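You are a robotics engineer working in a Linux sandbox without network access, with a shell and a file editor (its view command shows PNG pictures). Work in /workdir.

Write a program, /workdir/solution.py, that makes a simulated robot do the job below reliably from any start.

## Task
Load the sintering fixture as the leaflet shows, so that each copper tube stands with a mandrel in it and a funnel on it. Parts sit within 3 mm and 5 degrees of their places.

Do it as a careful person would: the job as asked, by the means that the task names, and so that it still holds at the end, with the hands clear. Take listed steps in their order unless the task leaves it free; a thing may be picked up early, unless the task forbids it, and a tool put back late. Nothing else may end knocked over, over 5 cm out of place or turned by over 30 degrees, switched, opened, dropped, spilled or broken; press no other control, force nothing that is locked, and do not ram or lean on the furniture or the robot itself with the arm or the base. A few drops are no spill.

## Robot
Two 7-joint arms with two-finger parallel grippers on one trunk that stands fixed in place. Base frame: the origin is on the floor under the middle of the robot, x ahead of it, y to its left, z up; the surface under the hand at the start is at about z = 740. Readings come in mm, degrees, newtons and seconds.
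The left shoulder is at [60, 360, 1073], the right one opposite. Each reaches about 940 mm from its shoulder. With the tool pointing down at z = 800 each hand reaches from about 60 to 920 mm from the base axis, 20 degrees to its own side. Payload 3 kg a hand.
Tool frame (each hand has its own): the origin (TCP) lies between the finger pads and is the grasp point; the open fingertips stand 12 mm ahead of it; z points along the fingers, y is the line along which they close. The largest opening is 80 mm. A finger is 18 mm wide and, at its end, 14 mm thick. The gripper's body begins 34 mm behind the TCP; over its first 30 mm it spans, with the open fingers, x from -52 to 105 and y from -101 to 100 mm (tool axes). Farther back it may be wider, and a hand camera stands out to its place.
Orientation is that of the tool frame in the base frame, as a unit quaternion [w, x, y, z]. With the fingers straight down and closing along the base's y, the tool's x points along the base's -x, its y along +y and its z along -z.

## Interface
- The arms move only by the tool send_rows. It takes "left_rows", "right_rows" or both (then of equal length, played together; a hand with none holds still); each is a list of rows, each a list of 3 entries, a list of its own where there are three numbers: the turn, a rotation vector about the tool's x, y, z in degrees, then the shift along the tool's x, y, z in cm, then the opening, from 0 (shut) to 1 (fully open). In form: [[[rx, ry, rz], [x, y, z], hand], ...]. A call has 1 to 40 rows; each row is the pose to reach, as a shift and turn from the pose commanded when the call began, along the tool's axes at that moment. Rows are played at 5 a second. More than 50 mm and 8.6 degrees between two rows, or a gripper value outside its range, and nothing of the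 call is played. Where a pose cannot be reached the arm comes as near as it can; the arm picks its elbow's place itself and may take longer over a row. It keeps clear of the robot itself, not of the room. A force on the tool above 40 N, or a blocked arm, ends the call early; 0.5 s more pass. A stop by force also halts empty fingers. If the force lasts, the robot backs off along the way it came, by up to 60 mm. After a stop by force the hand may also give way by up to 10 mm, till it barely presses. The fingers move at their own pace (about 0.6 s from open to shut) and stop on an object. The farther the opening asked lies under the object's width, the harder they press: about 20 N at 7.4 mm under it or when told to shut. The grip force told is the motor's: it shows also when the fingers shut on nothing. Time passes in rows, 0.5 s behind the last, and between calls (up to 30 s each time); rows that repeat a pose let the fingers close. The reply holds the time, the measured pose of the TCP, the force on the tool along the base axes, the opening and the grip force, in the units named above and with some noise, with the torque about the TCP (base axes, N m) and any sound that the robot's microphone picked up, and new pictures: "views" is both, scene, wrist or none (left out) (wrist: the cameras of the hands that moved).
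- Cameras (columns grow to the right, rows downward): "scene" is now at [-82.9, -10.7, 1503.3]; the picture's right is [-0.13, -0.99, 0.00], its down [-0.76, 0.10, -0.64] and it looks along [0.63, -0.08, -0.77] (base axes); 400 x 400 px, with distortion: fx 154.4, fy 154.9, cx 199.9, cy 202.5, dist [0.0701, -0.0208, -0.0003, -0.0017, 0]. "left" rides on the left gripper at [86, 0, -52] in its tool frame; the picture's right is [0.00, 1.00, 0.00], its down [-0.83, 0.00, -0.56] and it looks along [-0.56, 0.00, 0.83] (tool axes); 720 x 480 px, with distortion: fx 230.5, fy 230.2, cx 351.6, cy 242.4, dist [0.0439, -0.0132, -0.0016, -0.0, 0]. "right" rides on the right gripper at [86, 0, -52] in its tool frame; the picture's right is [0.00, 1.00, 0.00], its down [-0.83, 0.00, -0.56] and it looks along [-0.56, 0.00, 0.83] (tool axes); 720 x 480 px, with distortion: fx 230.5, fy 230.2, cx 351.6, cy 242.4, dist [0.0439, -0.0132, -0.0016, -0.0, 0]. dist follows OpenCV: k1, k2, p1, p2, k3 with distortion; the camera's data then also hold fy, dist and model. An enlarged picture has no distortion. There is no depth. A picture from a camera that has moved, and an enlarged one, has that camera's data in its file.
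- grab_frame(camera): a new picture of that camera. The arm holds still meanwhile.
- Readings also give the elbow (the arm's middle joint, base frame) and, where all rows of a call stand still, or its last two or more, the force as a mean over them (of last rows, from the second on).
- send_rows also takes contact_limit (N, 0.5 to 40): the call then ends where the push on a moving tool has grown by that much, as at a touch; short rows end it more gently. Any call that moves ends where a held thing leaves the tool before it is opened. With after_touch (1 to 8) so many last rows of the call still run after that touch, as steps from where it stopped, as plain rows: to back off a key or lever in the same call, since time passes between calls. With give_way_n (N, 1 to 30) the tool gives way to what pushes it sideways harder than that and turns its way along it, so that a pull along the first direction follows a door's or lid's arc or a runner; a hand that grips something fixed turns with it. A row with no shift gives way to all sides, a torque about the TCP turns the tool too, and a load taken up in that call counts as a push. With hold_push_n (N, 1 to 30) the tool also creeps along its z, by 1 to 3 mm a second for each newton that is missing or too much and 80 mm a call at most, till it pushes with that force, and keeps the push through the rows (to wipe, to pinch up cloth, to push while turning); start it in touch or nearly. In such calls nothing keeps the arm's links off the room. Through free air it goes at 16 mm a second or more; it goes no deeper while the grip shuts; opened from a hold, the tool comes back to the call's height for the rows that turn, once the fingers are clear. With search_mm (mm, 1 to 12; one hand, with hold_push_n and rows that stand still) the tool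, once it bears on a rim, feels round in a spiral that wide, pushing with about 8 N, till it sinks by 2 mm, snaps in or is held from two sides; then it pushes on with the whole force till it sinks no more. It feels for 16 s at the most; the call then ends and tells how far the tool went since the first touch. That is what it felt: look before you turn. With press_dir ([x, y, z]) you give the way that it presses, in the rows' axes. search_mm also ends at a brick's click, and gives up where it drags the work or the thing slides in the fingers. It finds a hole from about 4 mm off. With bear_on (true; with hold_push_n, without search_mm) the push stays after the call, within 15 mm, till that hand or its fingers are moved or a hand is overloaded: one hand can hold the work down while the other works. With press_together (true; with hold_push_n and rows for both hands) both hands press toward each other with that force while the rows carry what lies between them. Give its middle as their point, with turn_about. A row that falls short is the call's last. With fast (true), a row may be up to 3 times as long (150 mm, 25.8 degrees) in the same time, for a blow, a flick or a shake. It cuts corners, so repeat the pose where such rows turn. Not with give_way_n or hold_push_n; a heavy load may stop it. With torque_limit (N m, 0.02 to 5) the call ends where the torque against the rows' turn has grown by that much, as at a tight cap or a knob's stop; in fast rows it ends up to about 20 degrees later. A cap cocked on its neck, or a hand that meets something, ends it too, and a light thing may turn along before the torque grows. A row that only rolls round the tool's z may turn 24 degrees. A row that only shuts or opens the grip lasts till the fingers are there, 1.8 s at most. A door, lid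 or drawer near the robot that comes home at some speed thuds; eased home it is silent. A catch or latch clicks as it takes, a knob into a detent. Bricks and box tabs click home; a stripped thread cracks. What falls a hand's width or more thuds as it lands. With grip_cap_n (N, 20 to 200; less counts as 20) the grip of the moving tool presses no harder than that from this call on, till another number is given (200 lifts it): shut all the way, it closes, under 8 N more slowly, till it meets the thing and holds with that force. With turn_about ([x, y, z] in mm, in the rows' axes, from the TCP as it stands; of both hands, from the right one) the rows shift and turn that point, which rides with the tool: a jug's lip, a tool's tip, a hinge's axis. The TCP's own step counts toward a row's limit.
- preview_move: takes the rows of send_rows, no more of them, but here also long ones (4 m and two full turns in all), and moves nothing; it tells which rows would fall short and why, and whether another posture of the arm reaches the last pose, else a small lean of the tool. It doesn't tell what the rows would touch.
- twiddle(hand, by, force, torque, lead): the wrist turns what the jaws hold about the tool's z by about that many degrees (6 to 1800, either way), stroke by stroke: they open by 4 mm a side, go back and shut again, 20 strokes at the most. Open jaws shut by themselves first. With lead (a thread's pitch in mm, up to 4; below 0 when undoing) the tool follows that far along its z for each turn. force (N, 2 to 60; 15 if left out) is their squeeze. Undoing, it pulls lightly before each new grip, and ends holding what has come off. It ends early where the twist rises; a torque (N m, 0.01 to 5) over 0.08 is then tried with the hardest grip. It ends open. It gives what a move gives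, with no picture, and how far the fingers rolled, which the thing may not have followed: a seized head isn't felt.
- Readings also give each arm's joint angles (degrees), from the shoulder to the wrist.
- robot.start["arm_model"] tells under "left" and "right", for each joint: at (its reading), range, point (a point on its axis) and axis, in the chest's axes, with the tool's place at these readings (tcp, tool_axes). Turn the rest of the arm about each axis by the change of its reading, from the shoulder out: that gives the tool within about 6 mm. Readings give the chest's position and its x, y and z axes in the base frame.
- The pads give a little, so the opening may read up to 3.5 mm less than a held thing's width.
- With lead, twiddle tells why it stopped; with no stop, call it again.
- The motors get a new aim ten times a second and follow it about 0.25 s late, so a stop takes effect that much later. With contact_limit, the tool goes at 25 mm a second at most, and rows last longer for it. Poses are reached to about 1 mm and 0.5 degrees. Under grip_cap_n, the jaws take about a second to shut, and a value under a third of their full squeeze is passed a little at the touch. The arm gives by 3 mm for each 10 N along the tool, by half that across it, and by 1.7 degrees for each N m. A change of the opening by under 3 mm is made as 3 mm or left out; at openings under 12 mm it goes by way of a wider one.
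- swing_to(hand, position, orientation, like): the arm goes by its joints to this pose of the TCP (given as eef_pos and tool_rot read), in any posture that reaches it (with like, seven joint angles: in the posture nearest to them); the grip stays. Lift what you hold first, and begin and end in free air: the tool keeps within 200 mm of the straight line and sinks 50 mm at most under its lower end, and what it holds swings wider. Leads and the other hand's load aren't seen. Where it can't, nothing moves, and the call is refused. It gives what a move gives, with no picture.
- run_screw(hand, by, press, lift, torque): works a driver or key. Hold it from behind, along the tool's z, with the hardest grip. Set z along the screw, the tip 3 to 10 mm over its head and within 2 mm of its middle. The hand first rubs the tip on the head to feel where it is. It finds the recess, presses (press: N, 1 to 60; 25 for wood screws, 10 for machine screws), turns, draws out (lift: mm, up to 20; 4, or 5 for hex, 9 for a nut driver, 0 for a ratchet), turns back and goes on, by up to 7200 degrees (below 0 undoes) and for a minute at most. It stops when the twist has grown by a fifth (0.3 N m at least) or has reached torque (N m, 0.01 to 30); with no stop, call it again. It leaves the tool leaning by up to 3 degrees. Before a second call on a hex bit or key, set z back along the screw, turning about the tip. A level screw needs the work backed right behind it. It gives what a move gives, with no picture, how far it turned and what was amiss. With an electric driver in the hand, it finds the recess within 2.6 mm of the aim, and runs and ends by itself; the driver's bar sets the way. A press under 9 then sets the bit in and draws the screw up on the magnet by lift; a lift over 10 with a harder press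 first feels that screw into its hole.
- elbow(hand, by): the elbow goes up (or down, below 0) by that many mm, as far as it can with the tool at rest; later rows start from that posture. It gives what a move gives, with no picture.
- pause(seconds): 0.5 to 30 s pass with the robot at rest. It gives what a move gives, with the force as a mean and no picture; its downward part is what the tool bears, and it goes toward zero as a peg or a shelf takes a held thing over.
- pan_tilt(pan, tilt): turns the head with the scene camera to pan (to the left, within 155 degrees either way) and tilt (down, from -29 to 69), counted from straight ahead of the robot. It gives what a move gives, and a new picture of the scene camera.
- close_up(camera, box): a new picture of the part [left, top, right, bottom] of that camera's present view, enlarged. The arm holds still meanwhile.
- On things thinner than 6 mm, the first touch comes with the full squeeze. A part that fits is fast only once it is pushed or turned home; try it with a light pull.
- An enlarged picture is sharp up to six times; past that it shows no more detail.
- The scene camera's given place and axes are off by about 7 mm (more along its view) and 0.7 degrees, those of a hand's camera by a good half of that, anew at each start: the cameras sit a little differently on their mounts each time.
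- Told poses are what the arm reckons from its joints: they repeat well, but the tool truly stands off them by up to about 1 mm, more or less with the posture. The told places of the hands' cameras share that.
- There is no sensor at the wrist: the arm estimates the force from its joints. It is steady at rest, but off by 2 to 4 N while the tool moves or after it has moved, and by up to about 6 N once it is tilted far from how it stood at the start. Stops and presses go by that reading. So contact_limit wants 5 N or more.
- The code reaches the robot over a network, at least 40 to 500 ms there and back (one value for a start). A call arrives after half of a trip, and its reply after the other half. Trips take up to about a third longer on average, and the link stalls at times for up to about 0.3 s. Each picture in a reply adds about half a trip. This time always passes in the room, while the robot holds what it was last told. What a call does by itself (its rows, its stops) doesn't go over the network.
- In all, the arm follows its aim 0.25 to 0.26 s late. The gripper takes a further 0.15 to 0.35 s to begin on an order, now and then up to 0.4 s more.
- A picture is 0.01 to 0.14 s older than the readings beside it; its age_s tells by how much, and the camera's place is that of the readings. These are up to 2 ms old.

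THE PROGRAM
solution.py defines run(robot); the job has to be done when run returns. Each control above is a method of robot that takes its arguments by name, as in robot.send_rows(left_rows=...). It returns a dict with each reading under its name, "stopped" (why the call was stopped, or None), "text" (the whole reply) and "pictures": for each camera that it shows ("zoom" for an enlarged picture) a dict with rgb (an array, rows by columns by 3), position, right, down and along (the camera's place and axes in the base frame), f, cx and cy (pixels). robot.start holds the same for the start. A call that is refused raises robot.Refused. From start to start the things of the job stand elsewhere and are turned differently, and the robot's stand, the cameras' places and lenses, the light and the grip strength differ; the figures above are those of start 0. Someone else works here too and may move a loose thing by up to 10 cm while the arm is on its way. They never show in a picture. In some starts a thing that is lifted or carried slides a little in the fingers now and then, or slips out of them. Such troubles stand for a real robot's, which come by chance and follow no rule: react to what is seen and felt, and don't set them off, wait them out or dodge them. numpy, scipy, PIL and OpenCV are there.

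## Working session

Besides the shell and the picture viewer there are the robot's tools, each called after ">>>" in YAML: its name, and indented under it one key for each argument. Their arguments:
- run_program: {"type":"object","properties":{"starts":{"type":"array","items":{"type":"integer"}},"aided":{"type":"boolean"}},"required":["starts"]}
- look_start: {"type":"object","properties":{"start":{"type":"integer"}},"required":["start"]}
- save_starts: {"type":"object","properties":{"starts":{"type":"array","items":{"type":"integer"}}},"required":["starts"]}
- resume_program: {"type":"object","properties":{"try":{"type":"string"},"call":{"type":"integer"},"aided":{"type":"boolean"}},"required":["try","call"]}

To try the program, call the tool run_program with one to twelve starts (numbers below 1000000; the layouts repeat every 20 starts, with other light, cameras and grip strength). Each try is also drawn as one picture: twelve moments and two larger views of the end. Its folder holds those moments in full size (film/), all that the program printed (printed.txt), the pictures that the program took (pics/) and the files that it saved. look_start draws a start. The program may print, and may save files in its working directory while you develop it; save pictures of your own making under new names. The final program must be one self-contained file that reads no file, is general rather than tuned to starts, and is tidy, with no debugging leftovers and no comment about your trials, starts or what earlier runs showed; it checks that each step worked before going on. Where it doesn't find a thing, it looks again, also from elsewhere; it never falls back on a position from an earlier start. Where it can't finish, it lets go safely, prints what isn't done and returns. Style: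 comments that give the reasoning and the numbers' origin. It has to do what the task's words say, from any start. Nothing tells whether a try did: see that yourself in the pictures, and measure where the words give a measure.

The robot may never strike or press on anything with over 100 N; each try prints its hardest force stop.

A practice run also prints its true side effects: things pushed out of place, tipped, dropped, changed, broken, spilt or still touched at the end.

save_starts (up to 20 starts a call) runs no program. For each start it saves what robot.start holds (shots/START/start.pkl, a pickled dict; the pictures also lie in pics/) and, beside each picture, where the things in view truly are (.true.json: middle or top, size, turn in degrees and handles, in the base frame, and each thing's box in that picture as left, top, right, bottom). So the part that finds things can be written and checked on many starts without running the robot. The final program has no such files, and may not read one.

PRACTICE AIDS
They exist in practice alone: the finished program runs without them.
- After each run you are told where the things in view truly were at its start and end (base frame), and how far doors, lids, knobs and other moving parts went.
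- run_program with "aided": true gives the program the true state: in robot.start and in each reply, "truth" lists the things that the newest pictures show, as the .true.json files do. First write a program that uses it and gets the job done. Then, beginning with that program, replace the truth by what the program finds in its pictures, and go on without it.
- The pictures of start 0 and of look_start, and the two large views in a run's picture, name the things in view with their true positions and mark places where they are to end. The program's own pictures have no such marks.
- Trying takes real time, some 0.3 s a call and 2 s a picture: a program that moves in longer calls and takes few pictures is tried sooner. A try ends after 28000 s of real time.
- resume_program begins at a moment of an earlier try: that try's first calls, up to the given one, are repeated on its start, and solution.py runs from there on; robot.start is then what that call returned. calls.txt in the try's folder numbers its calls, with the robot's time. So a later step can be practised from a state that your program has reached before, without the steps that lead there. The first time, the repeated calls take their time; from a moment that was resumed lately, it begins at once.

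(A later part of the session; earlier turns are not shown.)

```bash
cd /workdir && cat src/f_job.py
```

```text
# ------------------------------------------------------------------ the job

class Slipped(Exception):
    """The part has left the fingers."""


class Bench:
    """What is known of the table, and how to learn it from views."""

    # From the clamped base to just short of the table's near edge, of its ends, and of the
    # cartons at its back.
    FRONT, SIDES, BACK = 260, 615, 235

    def __init__(self):
        self.base, self.leaflet = Thing(BASE), Thing(LEAFLET)
        self.stands = {kind: Thing(kind.stand) for kind in (TUBES, MANDRELS, POSTS)}
        self.parts = []      # those that rest at known places
        self.lost_at = None  # where something has just gone missing
        self.doubted = []    # places where a closer look found nothing

    def things(self, *without):
        return [t for t in (self.base, self.leaflet, *self.stands.values(), *self.parts) if t.pose and t not in without]

    def others(self, *without):
        return Group([(t.shape, t.pose) for t in self.things(*without)])

    def clouds(self, *without):
        """Surface points of each known thing."""
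        clamps = [self.base.pose.out(CLAMP.skin + [x, 0, 0]) for x in (-128, 128)]
        return [t.skin for t in self.things(*without)] + clamps

    def cloud(self, *without):
        """All of them together. The cartons count as a wall."""
        wall = grid([self.base.pose.p[0] + self.BACK], spaced(-700, 700, 15), TABLE + spaced(0, 120, 15))
        return np.vstack([*self.clouds(*without), wall])

    def vacant(self, point, *without):
        """Whether a point is over the table and in no known thing."""
        dx, dy, _ = point - self.base.pose.p
        on_table = -self.FRONT < dx < self.BACK and abs(dy) < self.SIDES
        return on_table and not self.others(*without).hides(point + 3 * UP, point[None])[0]

    def loose(self, kind):
        return [p for p in self.parts if p.kind is kind and p.seat is None]

    def waiting(self, kind):
        return [p for p in self.loose(kind) if p.hole]

    def seated(self):
        return [p for p in self.parts if p.seat is not None]

    def empty_seats(self, kind):
        return [x for x in kind.xs if not any(p.kind is kind and p.seat == x for p in self.parts)]

    def missing(self, kind):
        return len(self.empty_seats(kind)) - len(self.loose(kind))

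    def seat_pose(self, kind, x, base=None):
        return (base or self.base.pose) @ Pose((x, 0, kind.rest))

    def fixture(self):
        return Group([(BASE, Pose())] + [(p.shape, Pose((p.seat, 0, p.kind.rest))) for p in self.seated()])

    def filled_stand(self, kind):
        return Group([(kind.stand, Pose())] + [(p.shape, p.hole) for p in self.waiting(kind)])

    def place_stand(self, kind, pose):
        self.stands[kind].pose = pose
        for part in self.waiting(kind):
            if pose:
                part.pose = pose @ part.hole
            else:
                self.forget(part)

    def forget(self, part):
        self.parts.remove(part)
        self.lost_at = middle(part.shape, part.pose)

    def doubt(self, part):
        self.forget(part)
        self.doubted.append(self.lost_at)

    def free_spots(self, part, step):
        """Empty places on the table before the base; first the roomiest that is handy for both arms."""
        cloud = self.cloud(part)[::3, :2]
        shifts = grid(np.arange(45 - self.FRONT, -90, step), np.arange(-440, 440, step), [0])
        spots = [self.base.pose.moved(shift) for shift in shifts if self.base.pose.p[0] + shift[0] > 400]
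        outline = grid([-1, -0.5, 0, 0.5, 1], [0], [0]) * (100 if part.kind is BARS else part.shape.height / 3)
        spaces = [np.linalg.norm(spot.out(outline)[:, None, :2] - cloud, axis=-1).min() for spot in spots]
        merits = [min(space, 115) - 0.08 * length(spot.p - [520, 0.4 * part.pose.p[1], TABLE]) for spot, space in zip(spots, spaces)]
        return [spots[k] for k in np.argsort(merits)[::-1] if spaces[k] >= min(70, max(spaces))]

    # The limits below lie between the supports of true fits, 0.4 to 0.9 by how near the
    # view is, and the 0.1 to 0.25 that an outline gets from clutter by chance.

    def find_stand(self, kind, plan):
        """Finds a kind's stand and which of its holes are filled. Two stands look alike, so
        it has to hold what is expected, but for one part that may have fallen."""
        stand, best = self.stands[kind], 0.45
        among = self.others(stand, *self.waiting(kind))
        expected = self.missing(kind) + len(self.waiting(kind))
        guesses = [g for g in plan.rectangles(kind.stand.size, steel, 8) if self.vacant(g.p + 15 * UP, stand, *self.waiting(kind))]
        for guess in guesses[:5] + [stand.pose] * bool(stand.pose):
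            views = best_views(plan.views, guess)
            found = fit_resting(views, kind.stand, guess, 8, 8, 5, among)
            around = Group(among.members + [(kind.stand, found.pose)])
            signs = np.array([kind.stands_at(views, found.pose @ hole, around) for hole in kind.holes])
            log("  stand?", kind.name, found.pose.p, found.support, signs * 100)  #DEV
            if found.support > 0.3 and (signs > 0.3).sum() >= expected - 1 and found.support + signs.mean() > best:
                best, stand.pose = found.support + signs.mean(), found.pose
                self.parts = [p for p in self.parts if p not in self.waiting(kind)]
                self.parts += [Part(kind, found.pose @ hole, hole) for hole, sign in zip(kind.holes, signs) if sign > 0.3]
        log("stand", kind.name, best, stand.pose and stand.pose.p, len(self.waiting(kind)))  #DEV

    def find_loose(self, kind, plan, fallen):
        """Finds parts that are in no stand: in a seat, if one has fallen, or on the table."""
        for x in self.empty_seats(kind) if fallen else []:
            seat = self.seat_pose(kind, x)
            if self.missing(kind) > 0 and kind.stands_at(best_views(plan.views, seat), seat, self.others()) > 0.45:
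                self.parts.append(Part(kind, seat, seat=x))
        options, among = [], self.others()
        if fallen:  # a pale rod shows faintly, so all that is known is left out of the search
            x, y, _ = self.base.pose.p
            plan = Plan(plan.views, (x - self.FRONT, y - self.SIDES), (x + self.BACK, y + self.SIDES), self.clouds())
        for guess in [g for g in kind.guesses(plan, fallen) if self.missing(kind) > 0 and self.vacant(middle(kind.shape, g))]:
            views = best_views(plan.views, guess)
            found = fit_resting(views, kind.shape, guess, 10, 8, 5 if kind is not FUNNELS else 25, among)
            doubts = sum(length(place - middle(kind.shape, found.pose)) < 25 for place in self.doubted)
            options.append((kind.evidence(views, found, among) - 0.15 * doubts, found.pose))
            log("  loose?", kind.name, middle(kind.shape, found.pose), found.pose.tilt, course(kind.shape, found.pose), found.support, options[-1][0], tag=(views[0], found))  #DEV
        for evidence, pose in sorted(options, key=lambda option: -option[0]):
            sure = evidence > (0.45 if kind.colour is colourless else 0.25)
            if sure and self.missing(kind) > 0 and self.vacant(middle(kind.shape, pose)):
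                self.parts.append(Part(kind, pose))
                log("found", kind.name, middle(kind.shape, pose), pose.tilt, evidence)  #DEV

    def find(self, views, fallen):
        """Looks in wide views for whatever isn't known."""
        plan = Plan(views)
        if not self.leaflet.pose:
            found = find_leaflet(views, self.base.pose)
            log("leaflet", found.pose.p, found.pose.yaw, found.support)  #DEV
            self.leaflet.pose = found.pose if found.support > 0.4 else None
        for kind in (TUBES, MANDRELS, POSTS, BARS, FUNNELS):
            if kind.stand and self.missing(kind) > 0:
                self.find_stand(kind, plan)
            if self.missing(kind) > 0:
                self.find_loose(kind, plan, fallen)

    def complete(self):
        return bool(self.leaflet.pose) and all(self.missing(kind) <= 0 for kind in KIT)

    def unchanged(self, view):
        """Forgets the loose things that a wide view shows to be gone; tells if there are none."""

        def gone(shape, pose, *members):
            found = fit([view], shape, pose, (0,) * 6, (2, 2, 0.5, 0, 0, 1), among=self.others(*members))
            if found.seen > 0.6 and view.scale(pose.p) > 0.6: log("  still?", pose.p, found.seen, view.scale(pose.p), found.support)  #DEV
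            return found.seen > 0.6 and view.scale(pose.p) > 0.6 and found.support < 0.25

        for kind, stand in self.stands.items():
            if self.waiting(kind) and gone(self.filled_stand(kind), stand.pose, stand, *self.waiting(kind)):
                self.place_stand(kind, None)
        for part in self.loose(BARS) + self.loose(FUNNELS):
            if gone(part.shape, part.pose, part):
                self.forget(part)
        return self.lost_at is None


class Job(Bench):
    TOUCH = 7.0   # over the 2 to 4 N by which a moving arm misjudges its force
    HIGH = 930.0  # here the fingertips pass 35 mm over the mandrels, the tallest parts

    def __init__(self, robot):
        super().__init__()
        self.arms = [Arm(robot, "left"), Arm(robot, "right")]
        self.busy = None  # the arm that is over the table; the other is parked

    # ---- moving

    def park(self, arm):
        """The fingers open wide, out of the camera's sight."""
        if arm.stance is not arm.rest:
            with contextlib.suppress(FellShort):
                arm.go(arm.stance.level(max(arm.stance.p[2], 1040)), arm.ready)
            arm.opening = 80
            arm.swing(arm.rest)

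    def use(self, arm):
        self.busy = arm
        self.park(self.other(arm))
        if arm.stance is arm.rest:
            arm.swing(arm.ready)

    def other(self, arm):
        return self.arms[arm is self.arms[0]]

    def room(self, arm, stances, cloud):
        """The least clearance of the hand and its load along a path; little if it is hard to reach."""
        least = np.inf
        for start, end in zip(stances, stances[1:]):
            angle = abs(end.heading - start.heading) + abs(end.pitch - start.pitch)
            for share in spaced(0, 1, 1 / (1 + length(end.p - start.p) / 20 + angle / 10)):
                stance = start.towards(end, share)
                close = near(cloud, stance.p, 260)
                least = min(least, clearance(stance, max(arm.gap, arm.opening), close), max(5, 25 + 50 * (1.1 - arm.strain(stance))))
                if arm.part:
                    skin, load = arm.part.shape.skin, stance @ arm.part.grip
                    for sag in (0, 15):  # a load can slide down in the fingers unnoticed
                        least = min(least, distance(np.array([[skin.min(0), skin.max(0)]]), load.into(close + sag * UP)))
        return least

    def travel(self, arm, goal, again=True):
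        """Up, across and down; no higher than leaves 20 mm all round."""
        if arm.wound or not again:
            arm.swing(arm.ready)
        start, cloud, paths = arm.stance, self.cloud(), []
        lowest = max(start.p[2], goal.p[2])
        for z, detour in grid(np.arange(lowest, max(lowest + 1, 1110), 12), [0, 130]):
            path = [start.level(z), start.towards(goal, 0.5).level(z).moved([-detour, 0, 0]), goal.level(z)]
            if not detour or z > lowest + 70:
                paths.append((self.room(arm, path, cloud[cloud[:, 2] > z - 220]), path))
                if paths[-1][0] > 20:
                    break
        path = max(paths, key=lambda option: option[0])[1]
        try:
            if not self.move(arm, *path, goal, pace=35 if arm.part else 45):
                raise GiveUp("something unseen is in the hand's way")
        except FellShort:
            if not again:
                raise
            self.travel(arm, goal, again=False)

    def move(self, arm, *stances, **how):
        arrived = arm.go(*stances, **how)
        if arm.part and not arm.holds():
            raise Slipped
        return arrived

    def look_over(self, point, height, swing, box=None):
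        """A view down on a place, or from as near it as a hand can come."""
        cloud, options = near(self.cloud(), point, 600), []
        for arm, back, up in itertools.product(self.arms, (0, 60, 120, 200, 300), (0, 60)):
            reach = unit((point - arm.shoulder) * [1, 1, 0])
            stance = Stance([*(point - back * reach)[:2], height + up], bearing(reach) + swing)
            options.append((effort(arm, stance, 80, cloud, 0) + (back + up) / 100 + (arm is not self.busy), arm, stance))
        cost, arm, stance = min(options, key=lambda option: option[0])
        if cost < np.inf:
            self.use(arm)
            self.travel(arm, stance)
        return self.busy.look(box, most=3)

    # ---- finding things

    def find_base(self):
        """Finds the base in a wide view of each hand, and calibrates both cameras on it."""
        for x, y, z in ((470, 230, 1090), (400, 190, 1110), (500, 280, 1060)):
            for arm in self.arms:
                arm.go(arm.stance.level(max(z, arm.stance.p[2])), Stance([x, y * arm.side - 25, z], 0))
            views = [arm.look() for arm in self.arms]
            for view in views:
                view.arm.table_tone = table_tone(view)
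            guesses = [pose for view in views for pose in Plan([view]).rectangles(BASE.size, black, 5)]
            fits = [[fit_resting([view], BASE, pose, 15, 15, 4) for view in views] for pose in guesses]
            found = max(max(fits, key=lambda pair: sum(f.support for f in pair)), key=lambda f: f.support)
            log("base", found.pose.p, found.support, sorted(round(sum(f.support for f in p), 2) for p in fits)[::-1][:5])  #DEV
            if found.support < 0.5:
                continue
            poses = [self.calibrate(arm, found.pose, views) for arm in self.arms]
            if all(poses):
                # Each arm is off by a mm or so in its own way; both are brought to one base.
                centre = np.mean([pose.p for pose in poses], axis=0)
                self.base.pose = upright([*centre[:2], TABLE], 90 + np.mean([wrap(pose.yaw - 90, 180) for pose in poses]))
                for arm, pose in zip(self.arms, poses):
                    arm.bias = self.base.pose.p - pose.p
                    arm.shift_world(arm.bias)
                    log("cal", arm.name, (MOUNT.inverse() @ arm.mount).p, arm.bias, self.base.pose.p, self.base.pose.yaw)  #DEV
                return views
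        raise GiveUp("the fixture's base wasn't found")

    def calibrate(self, arm, base, wide):
        """Views the base under six turns of the tool, from above all parts and well short
        of the leaflet. Some wide views are added to `wide` on the way."""
        corners = base.out(grid([-130, 130], [-45, 45], [0, 30]))
        self.use(arm)
        reach = (base.p - arm.shoulder) * [1, 1, 0]
< truncated lines 288-343 >
...hat is kept from the look from above."""
        view, among = arm.look(part.skin), self.others(part)
        if part.hole:
            found = fit([view], part.shape, part.pose, (0, 3, 1.5, 0, 0, 0), (0.3, 2, 1, 1, 0, 0),
                        upright(part.pose.p, arm.stance.heading), among)
        else:
            found = fit_resting([view], part.shape, part.pose, 4, 4, 2, among)
        log("  steady", found.pose.p - part.pose.p, found.pose.tilt, found.support, tag=(view, found))  #DEV
        if found.support > 0.35:
            part.pose = found.pose
        return found.support > 0.35

    def pick(self, way):
        """Takes hold of the part and draws it up; tells whether it has it."""
        arm, part, planned = way.arm, way.part, way.part.pose

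        def stance():
            """The planned stance, carried along with what the looks have found since."""
            pointing = course(part.shape, planned)
            swing = 0 if pointing is None else wrap(course(part.shape, part.pose) - pointing)
            held_at = [pose.out(part.kind.hold * UP) for pose in (planned, part.pose)]
            shift = held_at[1] + turn([0, 0, swing]) @ (way.stance.p - held_at[0]) - way.stance.p
            return Stance(way.stance.p + shift * [1, 1, way.stance.p[2] > TABLE + 20], way.stance.heading + swing, way.stance.pitch)

        log("pick", part.kind.name, arm.name, way.cost, way.stance.p, way.stance.heading, way.stance.pitch, way.opening)  #DEV
        self.use(arm)
        arm.opening = way.opening
        above = part.skin[:, 2].max() + 45
        self.travel(arm, way.stance.level(max(above, self.HIGH)))
        if not self.unchanged(arm.look()):
            return False
        arm.go(way.stance.level(above))
        if not self.sight(arm, part) or length(stance().p - way.stance.p) > 6:
            return False
        arm.go(stance().level(above - 25))
        if any(arm.go(stance(), pace=4, touch=self.TOUCH) for _ in range(2)) and self.steady(arm, part):
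            if length(stance().p - arm.tool.p) > 1.5:
                arm.go(stance(), pace=2.5, touch=self.TOUCH)
            off = inject_grip(arm, part)  #DEV
            arm.grip(0)
            arm.part, part.grip = part, squared(arm.tool.inverse() @ part.pose)
            part.grip = off(part.grip)  #DEV
            log("  grip", arm.gap, part.grip.p, arm.force)  #DEV
            if arm.holds():
                self.parts.remove(part)
                self.move(arm, arm.stance.moved(45 * UP), pace=12)  # slowly out of the 24 mm deep hole
                return True
        arm.failed.append(way.stance)
        self.release(arm, way.opening, above)
        return False

    def release(self, arm, opening, height):
        arm.part = None
        arm.grip(opening)
        arm.go(arm.stance.level(max(height, arm.stance.p[2])), pace=20)

    # ---- placing

    def sight_base(self, own, side, among):
        """The base's pose as the working arm sees it from here, or None; and the other
        hand's view, shifted by the mm or two that it needs to agree."""
        seen = fit(own, self.fixture(), self.base.pose, (0,) * 6, (1, 1, 0.3, 0, 0, 0.15), among=among)
        afar = fit([side], self.fixture(), seen.pose, (0, 5, 5, 0, 0, 0), (0.5, 3, 3, 0, 0, 0),
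                   side.camera @ Pose(R=turn([0, -90, 0])), among)
        log("  seat", seen.pose.p - self.base.pose.p, seen.support, afar.pose.p - seen.pose.p, afar.support, tag=(own[-1], seen))  #DEV
        if afar.support > 0.3:
            side = side.as_from(side.told.moved(seen.pose.p - afar.pose.p))
        return seen.pose if seen.support > 0.3 else None, side

    def sight_seat(self, views, kind, x, base, among):
        """A mandrel or a funnel has to meet the top of its tube, which has a mm of play."""
        seat = self.seat_pose(kind, x, base)
        if kind in (MANDRELS, FUNNELS):
            tube = self.seat_pose(TUBES, x, base)
            others = self.others(*(p for p in self.seated() if p.kind is TUBES and p.seat == x))
            found = fit(views, TUBE, tube, (0,) * 6, (0.2, 0.2, 0.2, 0.5, 0.5, 0), among=Group(others.members + among.members))
            lean = found.pose.out(TUBE.height * UP) - tube.out(TUBE.height * UP)
            log("  tube top", lean, found.support, tag=(views[1], found))  #DEV
            if found.support > 0.4:
                seat = seat.moved(0.7 * lean * [1, 1, 0])
        return seat

    def lower(self, arm, stance, drop):
        """Lowers the load till it touches, and tells how far short of the stance that was.
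        The arm stops a quarter of a second late, so it creeps. A stop where there is
        nothing to touch may be its own error: then it goes on once more."""
        self.move(arm, stance.moved((drop + 30) * UP), stance.moved((drop + 7) * UP))
        short = np.inf
        for _ in range(3):
            self.move(arm, stance.moved(-7 * UP), pace=2.5, touch=self.TOUCH)
            before, short = short, arm.tool.p[2] - stance.p[2]
            log("  down", short, arm.tool.p - stance.p, arm.force)  #DEV
            if short < 2.5 or abs(short - drop) < 4 or before - short < 1.5:
                break
        return short

    def put(self, arm, goal, x, swing):
        """Brings the load to rest in its seat at `x`, or else on the table; tells whether
        it is there. `swing` is how far it may have turned in the fingers."""
        part, kind = arm.part, arm.part.kind
        drop = 0 if x is None else kind.entry - kind.rest
        cost, stance = best_placing(arm, part, part.grip, goal, self.cloud(), arm.stance.heading)
        log(" put", x, cost, stance.heading, stance.pitch)  #DEV
        if cost == np.inf:
            return False
        # Two looks, both higher than a load can slide. The bar hides the fixture from the
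        # camera, so that is looked at from beside it.
        hover, own = stance.moved([-65 if kind is BARS and drop else 0, 0, drop]), []
        for height in (55, 30):
            self.travel(arm, hover.moved(height * UP))
            load = (arm.tool @ part.grip).out(part.shape.skin)
            box = np.vstack([load, load - 25 * UP, goal.out(grid([-55, 55], [-35, 35], [drop]))])
            own.append(arm.look(box))
        side = self.other(arm).look(box)
        hand = (Hand(arm.gap), own[-1].tool)
        carried = Group([hand] + [(part.shape, view.tool @ part.grip) for view in own])
        base, side = self.sight_base(own, side, carried)
        grip, found = fit_held(own, side, part.shape, part.grip, swing, Group([hand]))
        if found.support > 0.4 and (base or x is None):
            part.grip = grip
            if x is not None:
                goal = self.sight_seat([*own, side], kind, x, base, carried)
            stance = placing_stance(part, grip, goal, stance.heading)
            # Under 8 mm short it is well into its hole, and slides the rest by itself.
            if -5 < self.lower(arm, stance, drop) < 8:
                return True
            self.move(arm, stance.at(arm.stance.p).level(stance.p[2] + drop + 30), pace=8)
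        arm.failed.append(stance)
        return False

    def check(self, part):
        """Looks whether a part sits in its seat, if in doubt from more sides. One that is
        stuck too high counts as loose again; one that isn't there as lost."""
        views, among = [], self.others(part)
        for swing in (None, -35, 35):
            views.append(self.busy.look(part.skin, most=3) if swing is None
                         else self.look_over(part.pose.p - [50, 0, 0], self.HIGH, swing, part.skin))
            found = fit(views, part.shape, part.pose, (2, 2, 12, 0, 0, 0), (1, 1, 6, 0.8, 0.8, 0.5), among=among)
            there = part.kind.evidence(views, found, among) > 0.4
            log("  check", found.pose.p - part.pose.p, found.pose.tilt, found.support, part.kind.evidence(views, found, among), tag=(views[-1], found))  #DEV
            if there and length(middle(part.shape, found.pose) - middle(part.shape, part.pose)) < 3 and found.pose.tilt < 5:
                return
        part.seat = None
        if there:
            part.pose = found.pose
        else:
            self.forget(part)

    # ---- the steps

    def carry(self, way, goal, x=None):
        """One go at bringing a part to its seat at `x`, or to a place on the table. If it
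        won't go in, it is put back where it came from, to be gripped afresh."""
        arm, part, kind = way.arm, way.part, way.part.kind
        try:
            if not self.pick(way):
                return
            inject_drop(self, arm, part, goal)  #DEV
            if any(self.put(arm, goal, x, swing) for swing in (8, 20, 35, 35)):
                part = Part(kind, goal, seat=x)
            else:
                back = placing_stance(part, part.grip, part.pose, way.stance.heading)
                self.travel(arm, back.moved(55 * UP))
                self.lower(arm, back, 25)
        except Slipped:
            place = (arm.tool @ part.grip).p
            log("SLIPPED", arm.tool.p, arm.tool.p - way.stance.p, arm.gap, [l for l in arm.said.split("\n") if "sound" in l or "heard" in l or "thud" in l])  #DEV
            if x is None or length((place - goal.p)[:2]) > 5:
                self.release(arm, kind.opening, self.HIGH)
                self.lost_at = place
                return
            part = Part(kind, goal, seat=x)
        self.parts.append(part)
        self.release(arm, kind.opening, part.skin[:, 2].max() + 40)
        if part.seat is not None:
            self.check(part)

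    def shifting(self, part):
        """The cheapest (way, goal) that brings a part to a free spot. One that lies is laid
        where, and pointing so, that a hand can lean over it and then stand it in its seat."""
        kind, cloud = part.kind, self.cloud(part)
        if part.pose.tilt < 20:
            goal = self.free_spots(part, 20)[0]
            return best_way(self.arms, part, goal, cloud), goal
        laid = [Part(kind, part.shape.lying(spot.p, pointing)) for spot in self.free_spots(part, 55) for pointing in range(0, 360, 45)]
        options = []
        for arm in self.arms:
            ways = [next(grips(arm, there, -42)) for there in laid]
            ways.sort(key=lambda w: effort(arm, w.stance, w.opening, near(cloud, w.stance.p, 330), kind.rise))
            for there in (way.part for way in ways[:4]):
                way = best_way(self.arms, part, there.pose, cloud)
                onward = min(best_way([arm], there, self.seat_pose(kind, x), cloud).cost for x in self.empty_seats(kind))
                options.append((way.cost + onward, way, there.pose))
        return min(options, key=lambda option: option[0])[1:]

    def shift(self, part, limit=np.inf):
        """Moves a part that is hard to get at, if that costs less than the limit."""
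        way, goal = self.shifting(part)
        log("shift", part.kind.name, way.cost, limit, goal.p)  #DEV
        if way.cost < limit:
            self.carry(way, goal)
        return way.cost < limit

    def clear_the_way(self, kind):
        """The bar or a funnel may stand so near the base that the hand couldn't get at it
        once the fixture has grown. Such a part is moved first."""
        grown = [self.seat_pose(k, x).out(k.shape.skin) for k in KIT[:KIT.index(kind)] for x in k.xs]
        for _ in range(len(kind.xs) + 3):
            if self.lost_at is not None:
                self.survey()
            close = [part for part in self.loose(kind) if length(part.pose.p - self.base.pose.p) < 230]
            later = [best_way(self.arms, p, self.seat_pose(kind, 0), np.vstack([self.cloud(p), *grown])).cost for p in close]
            if not any(cost > 3 and self.shift(part, cost - 1) for part, cost in zip(close, later)):
                return

    def install(self, kind):
        """Fills the seats of one kind, the most awkward seat first, each with the handiest
        part, or with the part that is stuck in it."""
        for _ in range(len(kind.xs) + 8):
            if not self.empty_seats(kind):
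                return
            if self.lost_at is not None or not self.loose(kind):
                self.survey()
            if self.empty_seats(kind) and not self.loose(kind):
                raise GiveUp(f"a {kind.name} can't be found")
            ways = []
            for x in self.empty_seats(kind):
                seat = self.seat_pose(kind, x)
                stuck = [p for p in self.loose(kind) if length((p.pose.p - seat.p)[:2]) < 8]
                way = min(best_way(self.arms, p, seat, self.cloud(p)) for p in stuck or self.loose(kind))
                ways += [(way, seat, x)] * bool(way.part)
            if ways:
                self.carry(*max(ways, key=lambda option: option[0]))
            elif not any(self.shift(p) for p in self.loose(kind) if not p.hole):
                # What no hand can get at may have been misread, so it is searched for afresh.
                for part in self.loose(kind):
                    self.doubt(part)
        if self.empty_seats(kind):
            raise GiveUp(f"a {kind.name} won't go into its place")

    def inspect(self):
        """A last look at the funnels. They ride on everything else, so they would show it
        if anything had been knocked since it was checked."""
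        funnels = [part for part in self.seated() if part.kind is FUNNELS]
        self.busy.opening = 80
        view = self.look_over(self.base.pose.p - [110, 0, 0], self.HIGH + 20, 0, np.vstack([part.skin for part in funnels]))
        for part in funnels:
            log("  last", FUNNELS.stands_at([view], part.pose, self.others(part)))  #DEV
            if FUNNELS.stands_at([view], part.pose, self.others(part)) < 0.4:
                self.check(part)

    def work(self):
        self.find(self.find_base(), fallen=False)
        self.survey(fallen=False)
        if not all(thing.pose for thing in (self.leaflet, *self.stands.values())):
            raise GiveUp("the leaflet or a stand wasn't found, so the hands can't go down safely")
        for kind in (BARS, FUNNELS):
            self.clear_the_way(kind)
        for kind in KIT:
            self.install(kind)
        self.inspect()
        self.install(FUNNELS)

    def withdraw(self):
        """Sets down what a hand still holds, on whatever is under it, and parks both."""
        for arm in self.arms:
            if arm.part:
                arm.go(arm.stance.level(TABLE + 15), pace=4, touch=self.TOUCH)
                self.release(arm, arm.part.kind.opening, self.HIGH)
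            self.park(arm)


def run(robot):
    job = Job(robot)
    try:
        job.work()
        print("The fixture is loaded.")
    except (GiveUp, robot.Refused) as reason:
        undone = [f"{len(job.empty_seats(kind))} x {kind.name}" for kind in KIT if job.empty_seats(kind)]
        print(f"Not finished: {reason}. Not put in: {', '.join(undone) or 'nothing'}.")
    job.withdraw()
```

```bash
cd /workdir && sed -n 284,348p src/f_job.py
```

```text
        of the leaflet. Some wide views are added to `wide` on the way."""
        corners = base.out(grid([-130, 130], [-45, 45], [0, 30]))
        self.use(arm)
        reach = (base.p - arm.shoulder) * [1, 1, 0]
        point = base.p - unit(reach) * max(100, length(reach) - 640)
        views = []
        for yaw, pitch, z in ((15, 0, 1070), (0, 20, 960), (55, 0, 960), (0, -22, 960), (-75, 0, 960), (-20, 0, 1030)):
            arm.go(Stance([*point[:2], z], bearing(reach) + yaw * arm.side, pitch))
            views.append(arm.look(corners))
            if yaw not in (0, 15):
                wide.append(arm.look())
        arm.go(Stance([480, 330 * arm.side - 25, 1090], 0))
        wide.append(arm.look())
        return calibrate(arm, views, base)

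    def survey(self, fallen=True):
        """Searches for what is missing: close round the place where it was lost, then more
        widely, then over the whole table from above the leaflet's height."""
        rounds = [(grid([470, 700], [-380, -20, 340], [TABLE]), 1060), (grid([420, 620], [-450, -200, 120, 350], [TABLE]), 1060)]
        if self.lost_at is not None:
            short = self.lost_at - [70, 0, 0]  # the camera looks ahead of the hand
            rounds = [(short + 70 * circle(3), self.HIGH), (short + 190 * circle(4), self.HIGH + 60)] + rounds
        self.lost_at = None
        for places, height in rounds:
            if not self.complete():
                places = sorted(places, key=lambda place: place[1])
                self.find([self.look_over(place, height, 25 * (k % 3 - 1)) for k, place in enumerate(places)], fallen)

    # ---- picking

    def sight(self, arm, part):
        """Measures a part from just above it; forgets its place if it isn't there."""
        kind = part.kind
        if part.hole:
            members = self.stands[kind], *self.waiting(kind)
            view = arm.look(np.vstack([thing.skin for thing in members]))
            found = fit_resting([view], self.filled_stand(kind), members[0].pose, 12, 12, 5, self.others(*members))
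            log("  stand", found.pose.p - members[0].pose.p, found.support, tag=(view, found))  #DEV
            self.place_stand(kind, found.pose if found.support > 0.4 else None)
            if part in self.parts:  # in its hole it may lean a little
                found = fit([view], part.shape, part.pose, (0, 0, 0, 1.5, 1.5, 0), (0.4, 0.4, 0.3, 1, 1, 0), among=self.others(part))
                log("  sight", found.pose.out(kind.hold * UP) - part.pose.out(kind.hold * UP), kind.evidence([view], found, self.others(part)), tag=(view, found))  #DEV
                part.pose = found.pose
                if kind.evidence([view], found, self.others(part)) < 0.3:
                    self.forget(part)
        else:
            view, among, poses = arm.look(part.skin, most=2.5), self.others(part), [part.pose]
            if part.pose.tilt > 20:  # which end is which shows only from near
                poses.append(part.pose.nudged(np.array([0, 0, 0, 0, 0, 180]), upright(middle(part.shape, part.pose))))
            found = max((fit_resting([view], part.shape, pose, 15, 15, 6, among) for pose in poses), key=lambda f: f.merit)
            log("  sight", found.pose.p - part.pose.p, found.pose.tilt, found.support, kind.evidence([view], found, among), tag=(view, found))  #DEV
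            if kind.evidence([view], found, among) > 0.42:
                part.pose = found.pose
            else:
                self.doubt(part)
        return part in self.parts

    def steady(self, arm, part):
        """Measures the part between the open fingers. From here only its width tells how
        far off a rod in its hole is, and badly; that is kept from the look from above."""
        view, among = arm.look(part.skin), self.others(part)
        if part.hole:
            found = fit([view], part.shape, part.pose, (0, 3, 1.5, 0, 0, 0), (0.3, 2, 1, 1, 0, 0),
                        upright(part.pose.p, arm.stance.heading), among)
        else:
```

```bash
cd /workdir && cat src/d_arm.py src/e_plan.py src/z_dev.py
```

```text
# ------------------------------------------------------------------ the arms

class GiveUp(Exception):
    """The job can't go on."""


class FellShort(GiveUp):
    """A joint has come to its end on the way to a pose."""


class Stance(Pose):
    """A tool pose with the fingers closing level. At yaw 0 and pitch 0 they point down
    and the camera is on the robot's side; pitch leans the gripper over to the camera's
    side. Yaw isn't wrapped, so that moves turn the wrist the way its range allows."""

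    def __init__(self, p, yaw, pitch=0.0):
        super().__init__(p, turn([0, 0, yaw]) @ turn([0, 180 - pitch, 0]))
        self.heading, self.pitch = float(yaw), float(pitch)

    def at(self, p):
        return Stance(p, self.heading, self.pitch)

    def moved(self, shift):
        return self.at(self.p + shift)

    def level(self, z):
        return self.at([*self.p[:2], z])

    def towards(self, other, share):
        return Stance(self.p + share * (other.p - self.p), self.heading + share * (other.heading - self.heading),
                      self.pitch + share * (other.pitch - self.pitch))


class Arm:
    """One arm with its gripper and camera. Its world is that of its camera's told places,
    which agree with each other best; the TCP's readings lie a mm or two off them."""

    def __init__(self, robot, name):
        self.robot, self.name = robot, name
        self.side = 1 if name == "left" else -1
        self.shoulder = np.array([60.0, 360.0 * self.side, 1073.0])
        self.mount, self.bias, self.table_tone = MOUNT, np.zeros(3), np.zeros(3)
        self.part = None  # what it holds
        self.failed = []  # stances in which a pick or a placing came to nothing
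        self.lens = robot.start["pictures"][name]
        self.aim = told_camera(self.lens) @ MOUNT.inverse()  # the commanded pose
        self.offset = self.aim.p - robot.start[name + "_eef_pos"]
        self.note(robot.start)
        self.opening = min(self.gap, 80.0)
        # At rest it is clear of the other arm's work, with its camera on the fixture.
        self.rest = Stance([340, 500 * self.side, 1090], -55 * self.side, 30)
        self.ready = Stance([610, 320 * self.side, 1070], 0)
        yaw = self.unwrapped(bearing(self.aim.R[:, 1]) - 90, self.aim.p)
        self.stance = Stance(self.aim.p, yaw, np.degrees(np.arctan2(-self.aim.R[2, 0], -self.aim.R[2, 2])))

    def note(self, reply):
        w, *xyz = reply[self.name + "_tool_rot"]
        self.tool = Pose(reply[self.name + "_eef_pos"] + self.offset, Rotation.from_quat([*xyz, w]).as_matrix())
        self.force = np.array(reply[self.name + "_wrist_force"])
        self.gap = float(reply[self.name + "_finger_gap"])
        self.wound = abs(reply[self.name + "_joint angles"][0]) > 90  # its shoulder has turned over

    def unwrapped(self, yaw, p):
        """The last joint's range (-209 to 119) is lopsided by 45 degrees about the
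        direction in which the arm reaches."""
        middle = bearing(p - self.shoulder) - 45 * self.side
        return middle + wrap(yaw - middle)

    def posture(self, stance):
        """With the elbow up: how far the wrist is from the shoulder, and the angles of its
        three joints. By the arm model the upper arm is 327 mm long and the forearm 393, its
        roll axis dips 12 degrees, and the wrist lies 207 mm up the tool's axis and 88 aside."""
        fingers, forearm = stance.R[:, 2], unit(stance.p - self.shoulder)
        for _ in range(4):
            aside = unit(forearm - (forearm @ fingers) * fingers)
            reach = stance.p - 207 * fingers - 88 * aside - self.shoulder
            span, hinge = length(reach), unit(np.cross(UP, reach))
            dip = np.degrees(np.arccos(min((span ** 2 + 393 ** 2 - 327 ** 2) / (2 * 393 * span), 1))) + 12
            forearm = turn(dip * hinge) @ unit(reach)
        bend = np.cross(forearm, fingers)
        roll = stance.heading - bearing(reach)
        roll += wrap(bearing(aside @ stance.R * [-1, -1, 0]) - roll)
        return span, bearing([bend @ hinge, fingers @ hinge]), bearing([forearm @ fingers, length(bend)]), roll

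    def strain(self, stance):
        """Under 0 where the pose is comfortably in reach, over 1 where it isn't reached.
        A straight wrist is avoided: passing through it, the arm winds itself up."""
        span, twist, bend, roll = self.posture(stance)
        return max((span - 660) / 45, (260 - span) / 60, (abs(twist) - 70) / 40, (35 - bend) / 25,
                   (abs(roll + 45 * self.side) - 125) / 27)

    def play(self, poses, **options):
        rows = [[turn_of(self.aim.R.T @ pose.R).tolist(), (self.aim.into(pose.p) / 10).tolist(), self.opening / 80]
                for pose in poses]
        reply = self.robot.send_rows(**{self.name + "_rows": rows}, **options)
        self.note(reply)
        if reply["stopped"] and "contact" not in str(options): log("STOP", self.name, self.tool.p, reply["stopped"][:150])  #DEV
        self.said = reply["text"]  #DEV
        return reply["stopped"]

    def go(self, *stances, pace=45.0, touch=None):
        """Moves through the stances on straight lines, `pace` mm a row, and tells whether
        it arrived. With `touch` it goes gently and stops at that force.

        Each call lands with a fresh error of about 0.4 mm and 0.2 degrees, so rows are
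        reckoned from the commanded pose; chasing the reading would add two such errors."""
        path, last = [], self.stance.at(self.aim.p)
        askew = turn_of(last.R.T @ self.aim.R)
        for stance in stances:
            angle = np.hypot(stance.heading - last.heading, stance.pitch - last.pitch) + length(askew)
            count = int(np.ceil(max(length(stance.p - last.p) / pace, angle / 8.0, 1e-6)))
            for share in np.arange(1, count + 1) / count:
                step = last.towards(stance, share)
                path.append((step, step @ Pose(R=turn((1 - share) * askew))))
            last, askew = stance, np.zeros(3)
        path.append(path[-1])  # a row at rest, so that a picture taken next is sharp and true
        for first in range(0, len(path), 40):
            part = path[first:first + 40]
            if self.play([pose for _, pose in part], **({"contact_limit": touch} if touch else {})):
                # The command is now the measured pose; after a touch it stays on the line.
                way = [(self.stance, self.aim)] + part
                self.stance, near = min(way, key=lambda w: length(w[1].p - self.tool.p) + length(turn_of(w[1].R.T @ self.tool.R)))
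                along, shift = unit(part[-1][1].p - self.aim.p), self.tool.p - near.p
                self.aim = Pose(near.p + (along * (shift @ along) if touch else shift), self.tool.R)
                self.stance = self.stance.at(self.aim.p)
                return False
            self.stance, self.aim = part[-1]
        # The reckoned command is drawn to the readings: slowly within their scatter, at
        # once beyond it.
        error, twist = self.tool.p - self.aim.p, turn_of(self.aim.R.T @ self.tool.R)
        self.aim = Pose(self.aim.p + error * (0.2 + 0.8 * ramp(length(error), 1, 3)),
                        self.aim.R @ turn(twist * (0.15 + 0.85 * ramp(length(twist), 0.4, 1.2))))
        if length(error) > 4: log("DRIFT", self.name, error, twist)  #DEV
        if length(error) > 12 or length(twist) > 5:
            raise FellShort("an arm can't reach a pose")
        return True

    def swing(self, stance):
        """Rises, and goes by its joints to a stance, in the posture that it had at the start.
        That undoes a wound-up joint, and passes the upright upper arm, where a straight
        move may turn the shoulder over."""
        self.play([self.aim.moved(rise * UP) for rise in spaced(0, max(self.ready.p[2] - self.aim.p[2], 1), 25)])
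        x, y, z, w = Rotation.from_matrix(stance.R).as_quat()
        self.note(self.robot.swing_to(hand=self.name, position=(stance.p - self.offset).tolist(), orientation=[w, x, y, z],
                                      like=list(self.robot.start[self.name + "_joint angles"])))
        self.stance, self.aim = stance, self.tool
        log("  swing", self.name, self.tool.p - stance.p)  #DEV

    def grip(self, opening):
        self.opening = float(np.clip(opening, 0, 80))
        self.play([self.aim] * 2)
        return self.gap

    def holds(self):
        """The pads give, so the gap may read up to 3.5 mm under the part's width."""
        return self.part is not None and -3.6 < self.gap - self.part.kind.width < 2

    def look(self, points=None, most=4.0):
        """A picture: the whole frame, or enlarged (`most` times at most) round the points."""
        if points is None:
            picture = self.robot.grab_frame(camera=self.name)["pictures"][self.name]
        else:
            frame = np.array(self.lens["rgb"].shape[1::-1], float)
            uv = np.clip(pixels(self.lens, (self.tool @ self.mount).into(points)), 0, frame)
            size = frame * min(1, max(1 / most, *(1.15 * np.ptp(uv, axis=0) / frame)))
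            corner = np.clip((uv.min(0) + uv.max(0) - size) / 2, 0, frame - size)
            box = [int(v) for v in (*corner, *(corner + size))]
            picture = self.robot.close_up(camera=self.name, box=box)["pictures"]["zoom"]
        view = View(picture, self)
        self.shift_world(0.3 * (view.tool.p - self.tool.p))
        return view

    def shift_world(self, by):
        self.offset, self.aim, self.tool = self.offset + by, self.aim.moved(by), self.tool.moved(by)


# ------------------------------------------------------------------ the kit and the room round it

class Kind:
    """One kind of part. It is gripped `hold` above its underside, where it is `width` wide.
    Its seats lie at `xs` along the base; going down, its underside meets the fixture at
    the height `entry` and comes to rest at `rest`. Some kinds wait in a stand, in holes
    44 mm apart whose floor is `floor` above the table."""

    def __init__(self, name, shape, colour, width, hold, xs, entry, rest, stand=None, floor=0):
        self.name, self.shape, self.colour, self.width, self.hold = name, shape, colour, width, hold
        self.xs, self.entry, self.rest, self.stand = xs, entry, rest, stand
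        self.holes = [Pose((44 * (k - (len(xs) - 1) / 2), 0, floor)) for k in range(len(xs))]
        self.opening = width + 14  # 7 mm of play for each finger
        self.rise = max(shape.height + 20, 75)  # the lift that takes it over its like

    def evidence(self, views, found, among):
        """How surely a fit shows a part of this kind: its support, less if the colour is wrong."""
        core = found.pose.out(self.shape.skin * [0.5, 0.5, 0.8] + 0.1 * self.shape.height * UP)
        tint = np.concatenate([view.shows(self.colour, core, among) for view in views])
        return found.support * min(1, 0.3 + tint.sum() / max(len(tint), 1))

    def stands_at(self, views, pose, among):
        return self.evidence(views, fit_seated(views, self.shape, pose, among), among)

    def guesses(self, plan, fallen):
        """Poses that a loose part of this kind might have; on its side only if it has fallen."""
        shape = self.shape
        if shape is BAR:
            return plan.rectangles(BAR.size, black, 4)
        if shape is FUNNEL:
            sides = itertools.product(plan.blobs((8, 16, 24), blue, 6) if fallen else [], range(0, 360, 45))
            return [upright(p) for p in plan.blobs((12, 24, 36, 48), blue, 6)] + [shape.lying(*side) for side in sides]
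        # From above, a rod's thickest stretch is a narrow rectangle.
        places = plan.rectangles((np.ptp(shape.thickest), 2 * shape.radius, shape.radius), self.colour, 6) if fallen else []
        return [shape.lying(pose.p, pose.yaw + flip) for pose in places for flip in (0, 180)]


# In the leaflet's order. Each part is held as high as the pads allow, so that the fingers
# stay above its neighbours; the bar so low that the fingertips just miss the table.
KIT = POSTS, BARS, TUBES, MANDRELS, FUNNELS = (
    Kind("post", POST, colourless, 18, 57, POST_X, 28, 10, SHORT_STAND, 12),
    Kind("guide bar", BAR, black, 36, 13.5, (0.0,), 91, 73),
    Kind("tube", TUBE, copper, 12, 97, TUBE_X, 85, 8, LONG_STAND, 6),
    Kind("mandrel", MANDREL, colourless, 7, 120, TUBE_X, 118, 16.5, LONG_STAND, 6),
    Kind("funnel", FUNNEL, blue, 34, 46, TUBE_X, 151.5, 85))

# The hand above its fingers, as boxes in the tool frame, measured with the other hand's
# camera: the body in three steps, the box on one side, the camera on the other, the
# camera's stalk, and the wrist.
BODY = np.array([((-23, -94, -44), (23, 94, -34)), ((-23, -102, -60), (23, 102, -44)),
                 ((-33, -105, -150), (33, 105, -60)), ((-53, -20, -90), (-22, 20, -44)),
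                 ((70, -20, -86), (108, 20, -44)), ((30, -12, -105), (80, 12, -56)),
                 ((-65, -65, -270), (65, 65, -110))], float)


class Hand:
    """A hand as a shape that stands in another camera's sight."""

    def __init__(self, gap):
        self.boxes = np.vstack([finger_boxes(gap + 1), BODY])

    def hides(self, eye, points):
        if length(eye - MOUNT.p) < 50:  # its own camera's views allow for it by themselves
            return np.zeros(len(points), bool)
        return np.any([pierced(box, eye, points) for box in self.boxes], axis=0)


class Thing:
    """Something in the room; its pose is None while it isn't known."""

    def __init__(self, shape, pose=None):
        self.shape, self.pose = shape, pose

    @property
    def skin(self):
        return self.pose.out(self.shape.skin)


class Part(Thing):
    def __init__(self, kind, pose, hole=None, seat=None):
        super().__init__(kind.shape, pose)
        self.kind = kind
        self.hole = hole  # its pose in its stand, while it waits there
        self.seat = seat  # its place along the base, once it sits there
        self.grip = None  # its pose in the tool's frame, while it is held


def distance(boxes, points):
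    """The least distance of the points from the boxes."""
    if not len(points):
        return np.inf
    outside = np.maximum(np.maximum(boxes[:, :1] - points, points - boxes[:, 1:]), 0)
    return float(np.sqrt((outside ** 2).sum(-1).min()))


def near(cloud, p, radius):
    return cloud[np.hypot(*(cloud[:, :2] - p[:2]).T) < radius]


def clearance(stance, gap, cloud):
    """How far the hand is from the cloud and the table. The fingertips may come to 1 mm
    from the table, whose height is known well."""
    fingers = finger_boxes(gap)
    down = -stance.R[2]
    tips, body = (stance.p[2] - TABLE - (boxes * down).max(1).sum(1).max() for boxes in (fingers, BODY))
    return min(distance(np.vstack([fingers, BODY]), stance.into(cloud)), body, np.inf if tips > 1 else 0)


def effort(arm, stance, gap, cloud, rise):
    """The cost of working in a stance, and `rise` above it; infinite if it is out of
    reach or too tight. What has failed once is next tried from another side."""
    strain = max(arm.strain(stance), arm.strain(stance.moved(rise * UP)))
    if strain > 0.9:
        return np.inf
    room = clearance(stance, gap, cloud)
    if room < 1.5:
        return np.inf
    askance = abs(stance.heading - bearing(stance.p - arm.shoulder))
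    failures = sum(length(s.p - stance.p) < 25 and abs(s.heading - stance.heading) < 25 for s in arm.failed)
    tight = 3 * max(1 - room / 16, 0) ** 2 + 2 * max(4 - room, 0)
    return 3 * max(strain + 0.3, 0) ** 2 + tight + abs(stance.pitch) / 24 + askance / 300 + failures


def squared(grip):
    """A part's pose in the tool once the pads have centred it and squared it up."""
    axis = unit(grip.R[:, 2] * [1, 0, 1])
    return Pose(grip.p * [1, 0, 1], np.column_stack([np.cross([0, 1, 0], axis), [0, 1, 0], axis]))


class Way:
    """A way to pick a part up, and what it costs."""

    def __init__(self, cost=np.inf, arm=None, part=None, stance=None, opening=0.0):
        self.cost, self.arm, self.part, self.stance, self.opening = cost, arm, part, stance, opening

    def __lt__(self, other):
        return self.cost < other.cost


def headings(shape, pose):
    """The headings at which the fingers close across a part."""
    pointing = course(shape, pose)
    return np.arange(0, 360, 15) if pointing is None else pointing + np.array([0, 180])


def holds(part):
    """Points of a part at which it may be gripped, as (cost, point, opening). Beside a tall
    neighbour the bar may be taken off its middle, or with wide fingers from aside: closing
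    slides it over. A fallen rod may be taken anywhere on its thickest stretch."""
    kind = part.kind
    if kind is BARS:
        return [((along / 22) ** 2 + abs(aside) / 12, [along, aside, kind.hold], max(kind.opening, kind.width + 2 * abs(aside) + 8))
                for along, aside in grid([0, -18, 18, -32, 32], [0, -4, 4, -8, 8, -13, 13, -18, 18])]
    lowest = part.shape.thickest[0] + 10 if kind.stand and part.pose.tilt > 20 else kind.hold
    return [((kind.hold - z) / 30, z * UP, kind.opening) for z in spaced(kind.hold, lowest, 25)]


def grips(arm, part, pitch):
    """Ways to grip the part at this pitch. Leaning dips a corner of the 18 mm wide fingertip."""
    lowest = TABLE + 1.2 + 12 * np.cos(np.radians(pitch)) + 9 * abs(np.sin(np.radians(pitch)))
    for (cost, hold, opening), heading in itertools.product(holds(part), headings(part.shape, part.pose)):
        point = part.pose.out(hold)
        point[2] = max(point[2], lowest)
        yield Way(cost, arm, part, Stance(point, arm.unwrapped(heading, point), pitch), opening)


def placing_stance(part, grip, goal, heading):
    """The stance near that heading which brings the part, held so, to the goal."""
    held, wanted = (bearing(-axis[[2, 0]]) for axis in (grip.R[:, 2], goal.R[:, 2] @ Stance(goal.p, heading).R))
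    stance = Stance(goal.p, heading, wrap(held - wanted))
    if part.kind is BARS:
        stance = Stance(goal.p, heading + wrap(goal.yaw - (stance @ grip).yaw, 180), stance.pitch)
    return stance.moved(-stance.R @ grip.p)


def best_placing(arm, part, grip, goal, cloud, heading):
    """The cheapest way to set the part down, coming from that heading: (cost, stance).
    Leaning far from the camera's side would put the fingers before the camera's view of it."""
    stances = [placing_stance(part, grip, goal, arm.unwrapped(h, goal.p)) for h in headings(part.shape, goal)]
    cloud = near(cloud, goal.p, 300)
    return min(((effort(arm, s, part.kind.opening, cloud, part.kind.rise) + abs(s.heading - heading) / 400
                 if -40 < s.pitch < 70 else np.inf, s) for s in stances), key=lambda option: option[0])


def best_way(arms, part, goal, cloud):
    """The cheapest way to bring a part to a goal in one grip. A part that lies is stood up
    by leaning the hand one way to take it and the other way to set it down."""
    best, around = Way(), near(cloud, part.pose.p, 330)
    for pitch, arm in itertools.product((0, 12, -12, 24, -24, 36, -36, 48, -48), arms):
        ways = [way for way in grips(arm, part, pitch) if way.cost + abs(pitch) / 24 < best.cost]
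        for way in ways:
            way.cost += effort(arm, way.stance, way.opening, around, part.kind.rise)
        for way in sorted(ways)[:1 if course(part.shape, part.pose) is None else 3]:
            if way < best:
                grip = squared(way.stance.inverse() @ part.pose)
                way.cost += best_placing(arm, part, grip, goal, cloud, way.stance.heading)[0]
                best = min(best, way)
    return best

import pickle, os, traceback  #DEV
_LOG, _TAGS, _N = [], [], [0, 0.0]  #DEV
def log(*a, tag=None, side=None):  #DEV
    def f(x):  #DEV
        if isinstance(x, np.ndarray): return "[" + " ".join(f"{v:.1f}" for v in x) + "]"  #DEV
        return f"{x:.2f}" if isinstance(x, (float, np.floating)) else str(x)  #DEV
    _LOG.append(f"{_N[0]:3d} {_N[1]:5.0f} " + " ".join(f(x) for x in a))  #DEV
    if tag: _TAGS.append(dict(line=_LOG[-1], n=tag[0].lens.get("n"), arm=tag[0].arm.name, gap=tag[0].gap, mount=(tag[0].arm.mount.p, tag[0].arm.mount.R), bias=tag[0].arm.bias, tone=tag[0].arm.table_tone, pose=(tag[1].pose.p, tag[1].pose.R), uv=np.vstack([t.uv for t in tag[1].traces])))  #DEV
    if side: _TAGS[-1]["side"] = dict(n=side.lens.get("n"), arm=side.arm.name, gap=side.gap, mount=(side.arm.mount.p, side.arm.mount.R), bias=side.arm.bias, tone=side.arm.table_tone, told=(side.told.p, side.told.R), uv=tag[1].traces[-1].uv); _TAGS[-1]["uv"] = tag[1].traces[1].uv  #DEV
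class _Rec:  #DEV
    def __init__(s, r): s.r, s.start, s.Refused, s.calls = r, r.start, r.Refused, []  #DEV
    def __getattr__(s, name):  #DEV
        def call(**k):  #DEV
            rep = getattr(s.r, name)(**k); _N[0] += 1; _N[1] = rep.get("clock", _N[1])  #DEV
            for p in (rep.get("pictures") or {}).values(): p["n"] = _N[0]  #DEV
            s.calls.append((name, k, {**rep, "pictures": {c: {a: b for a, b in p.items() if a != "rgb"} for c, p in (rep.get("pictures") or {}).items()}}))  #DEV
            return rep  #DEV
        return call  #DEV
_run = run  #DEV
def run(robot):  #DEV
    rec = _Rec(robot)  #DEV
    try: _run(rec)  #DEV
    except Exception: print(traceback.format_exc()[-900:])  #DEV
    open("log.txt", "w").write("\n".join(_LOG) + "\n"); pickle.dump((rec.start, rec.calls, _TAGS), open("rec.pkl", "wb"))  #DEV
MODE = "MODE_NONE"  #DEV
_RNG = np.random.default_rng()  #DEV
def inject_grip(arm, part):  #DEV
    if "SLIDE" not in MODE: return lambda g: g  #DEV
    most = {POSTS: 13, BARS: 5, TUBES: 20, MANDRELS: 21, FUNNELS: 10}[part.kind]  #DEV
    up, swing = _RNG.uniform(0.15, 1) * most, _RNG.choice([0, 0, 1]) * _RNG.uniform(-6, 6)  #DEV
    before = arm.stance  #DEV
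    after = Stance(before.p + up * UP, before.heading, before.pitch + swing); arm.go(after, pace=8)  #DEV
    def off(g):  #DEV
        log("  inject", up, swing, g.p, turn_of(g.R)); return squared(before.inverse() @ after @ g)  #DEV
    return off  #DEV
_DROPPED = set()  #DEV
def inject_drop(job, arm, part, goal):  #DEV
    if "DROP" not in MODE or part.kind.name[0] not in MODE or part.kind in _DROPPED or (part.kind.stand and _RNG.random() < 0.4 and job.waiting(part.kind)): return  #DEV
    _DROPPED.add(part.kind); s = arm.stance; cloud = job.cloud()  #DEV
    if not part.kind.stand: arm.go(Stance(s.p + 10 * UP, s.heading + _RNG.uniform(-10, 10), s.pitch + _RNG.choice([-1, 1]) * (28 if part.kind is FUNNELS else 8)))  #DEV
    elif "EDGE" in MODE: arm.go(Stance(s.p + 6 * circle(12)[_RNG.integers(12)], s.heading, s.pitch + _RNG.uniform(-6, 6)))  #DEV
    else:  #DEV
        for _ in range(300):  #DEV
            p = s.p + np.r_[_RNG.normal(0, 120, 2), 0]; p[2] = TABLE + part.kind.hold * 0.85 + 12  #DEV
            t = Stance(p, arm.unwrapped(_RNG.uniform(-180, 180), p), _RNG.choice([-32, 32])); c = middle(part.shape, t @ part.grip)  #DEV
            if effort(arm, t, 50, cloud, 100) < 4 and job.vacant(c - [80, 0, 0]) and not len(near(cloud, c, 75)): break  #DEV
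        job.travel(arm, t)  #DEV
    log("DROP", part.kind.name, arm.tool.p, arm.tool.p - s.p); arm.grip(part.kind.width + 12); raise Slipped  #DEV
```

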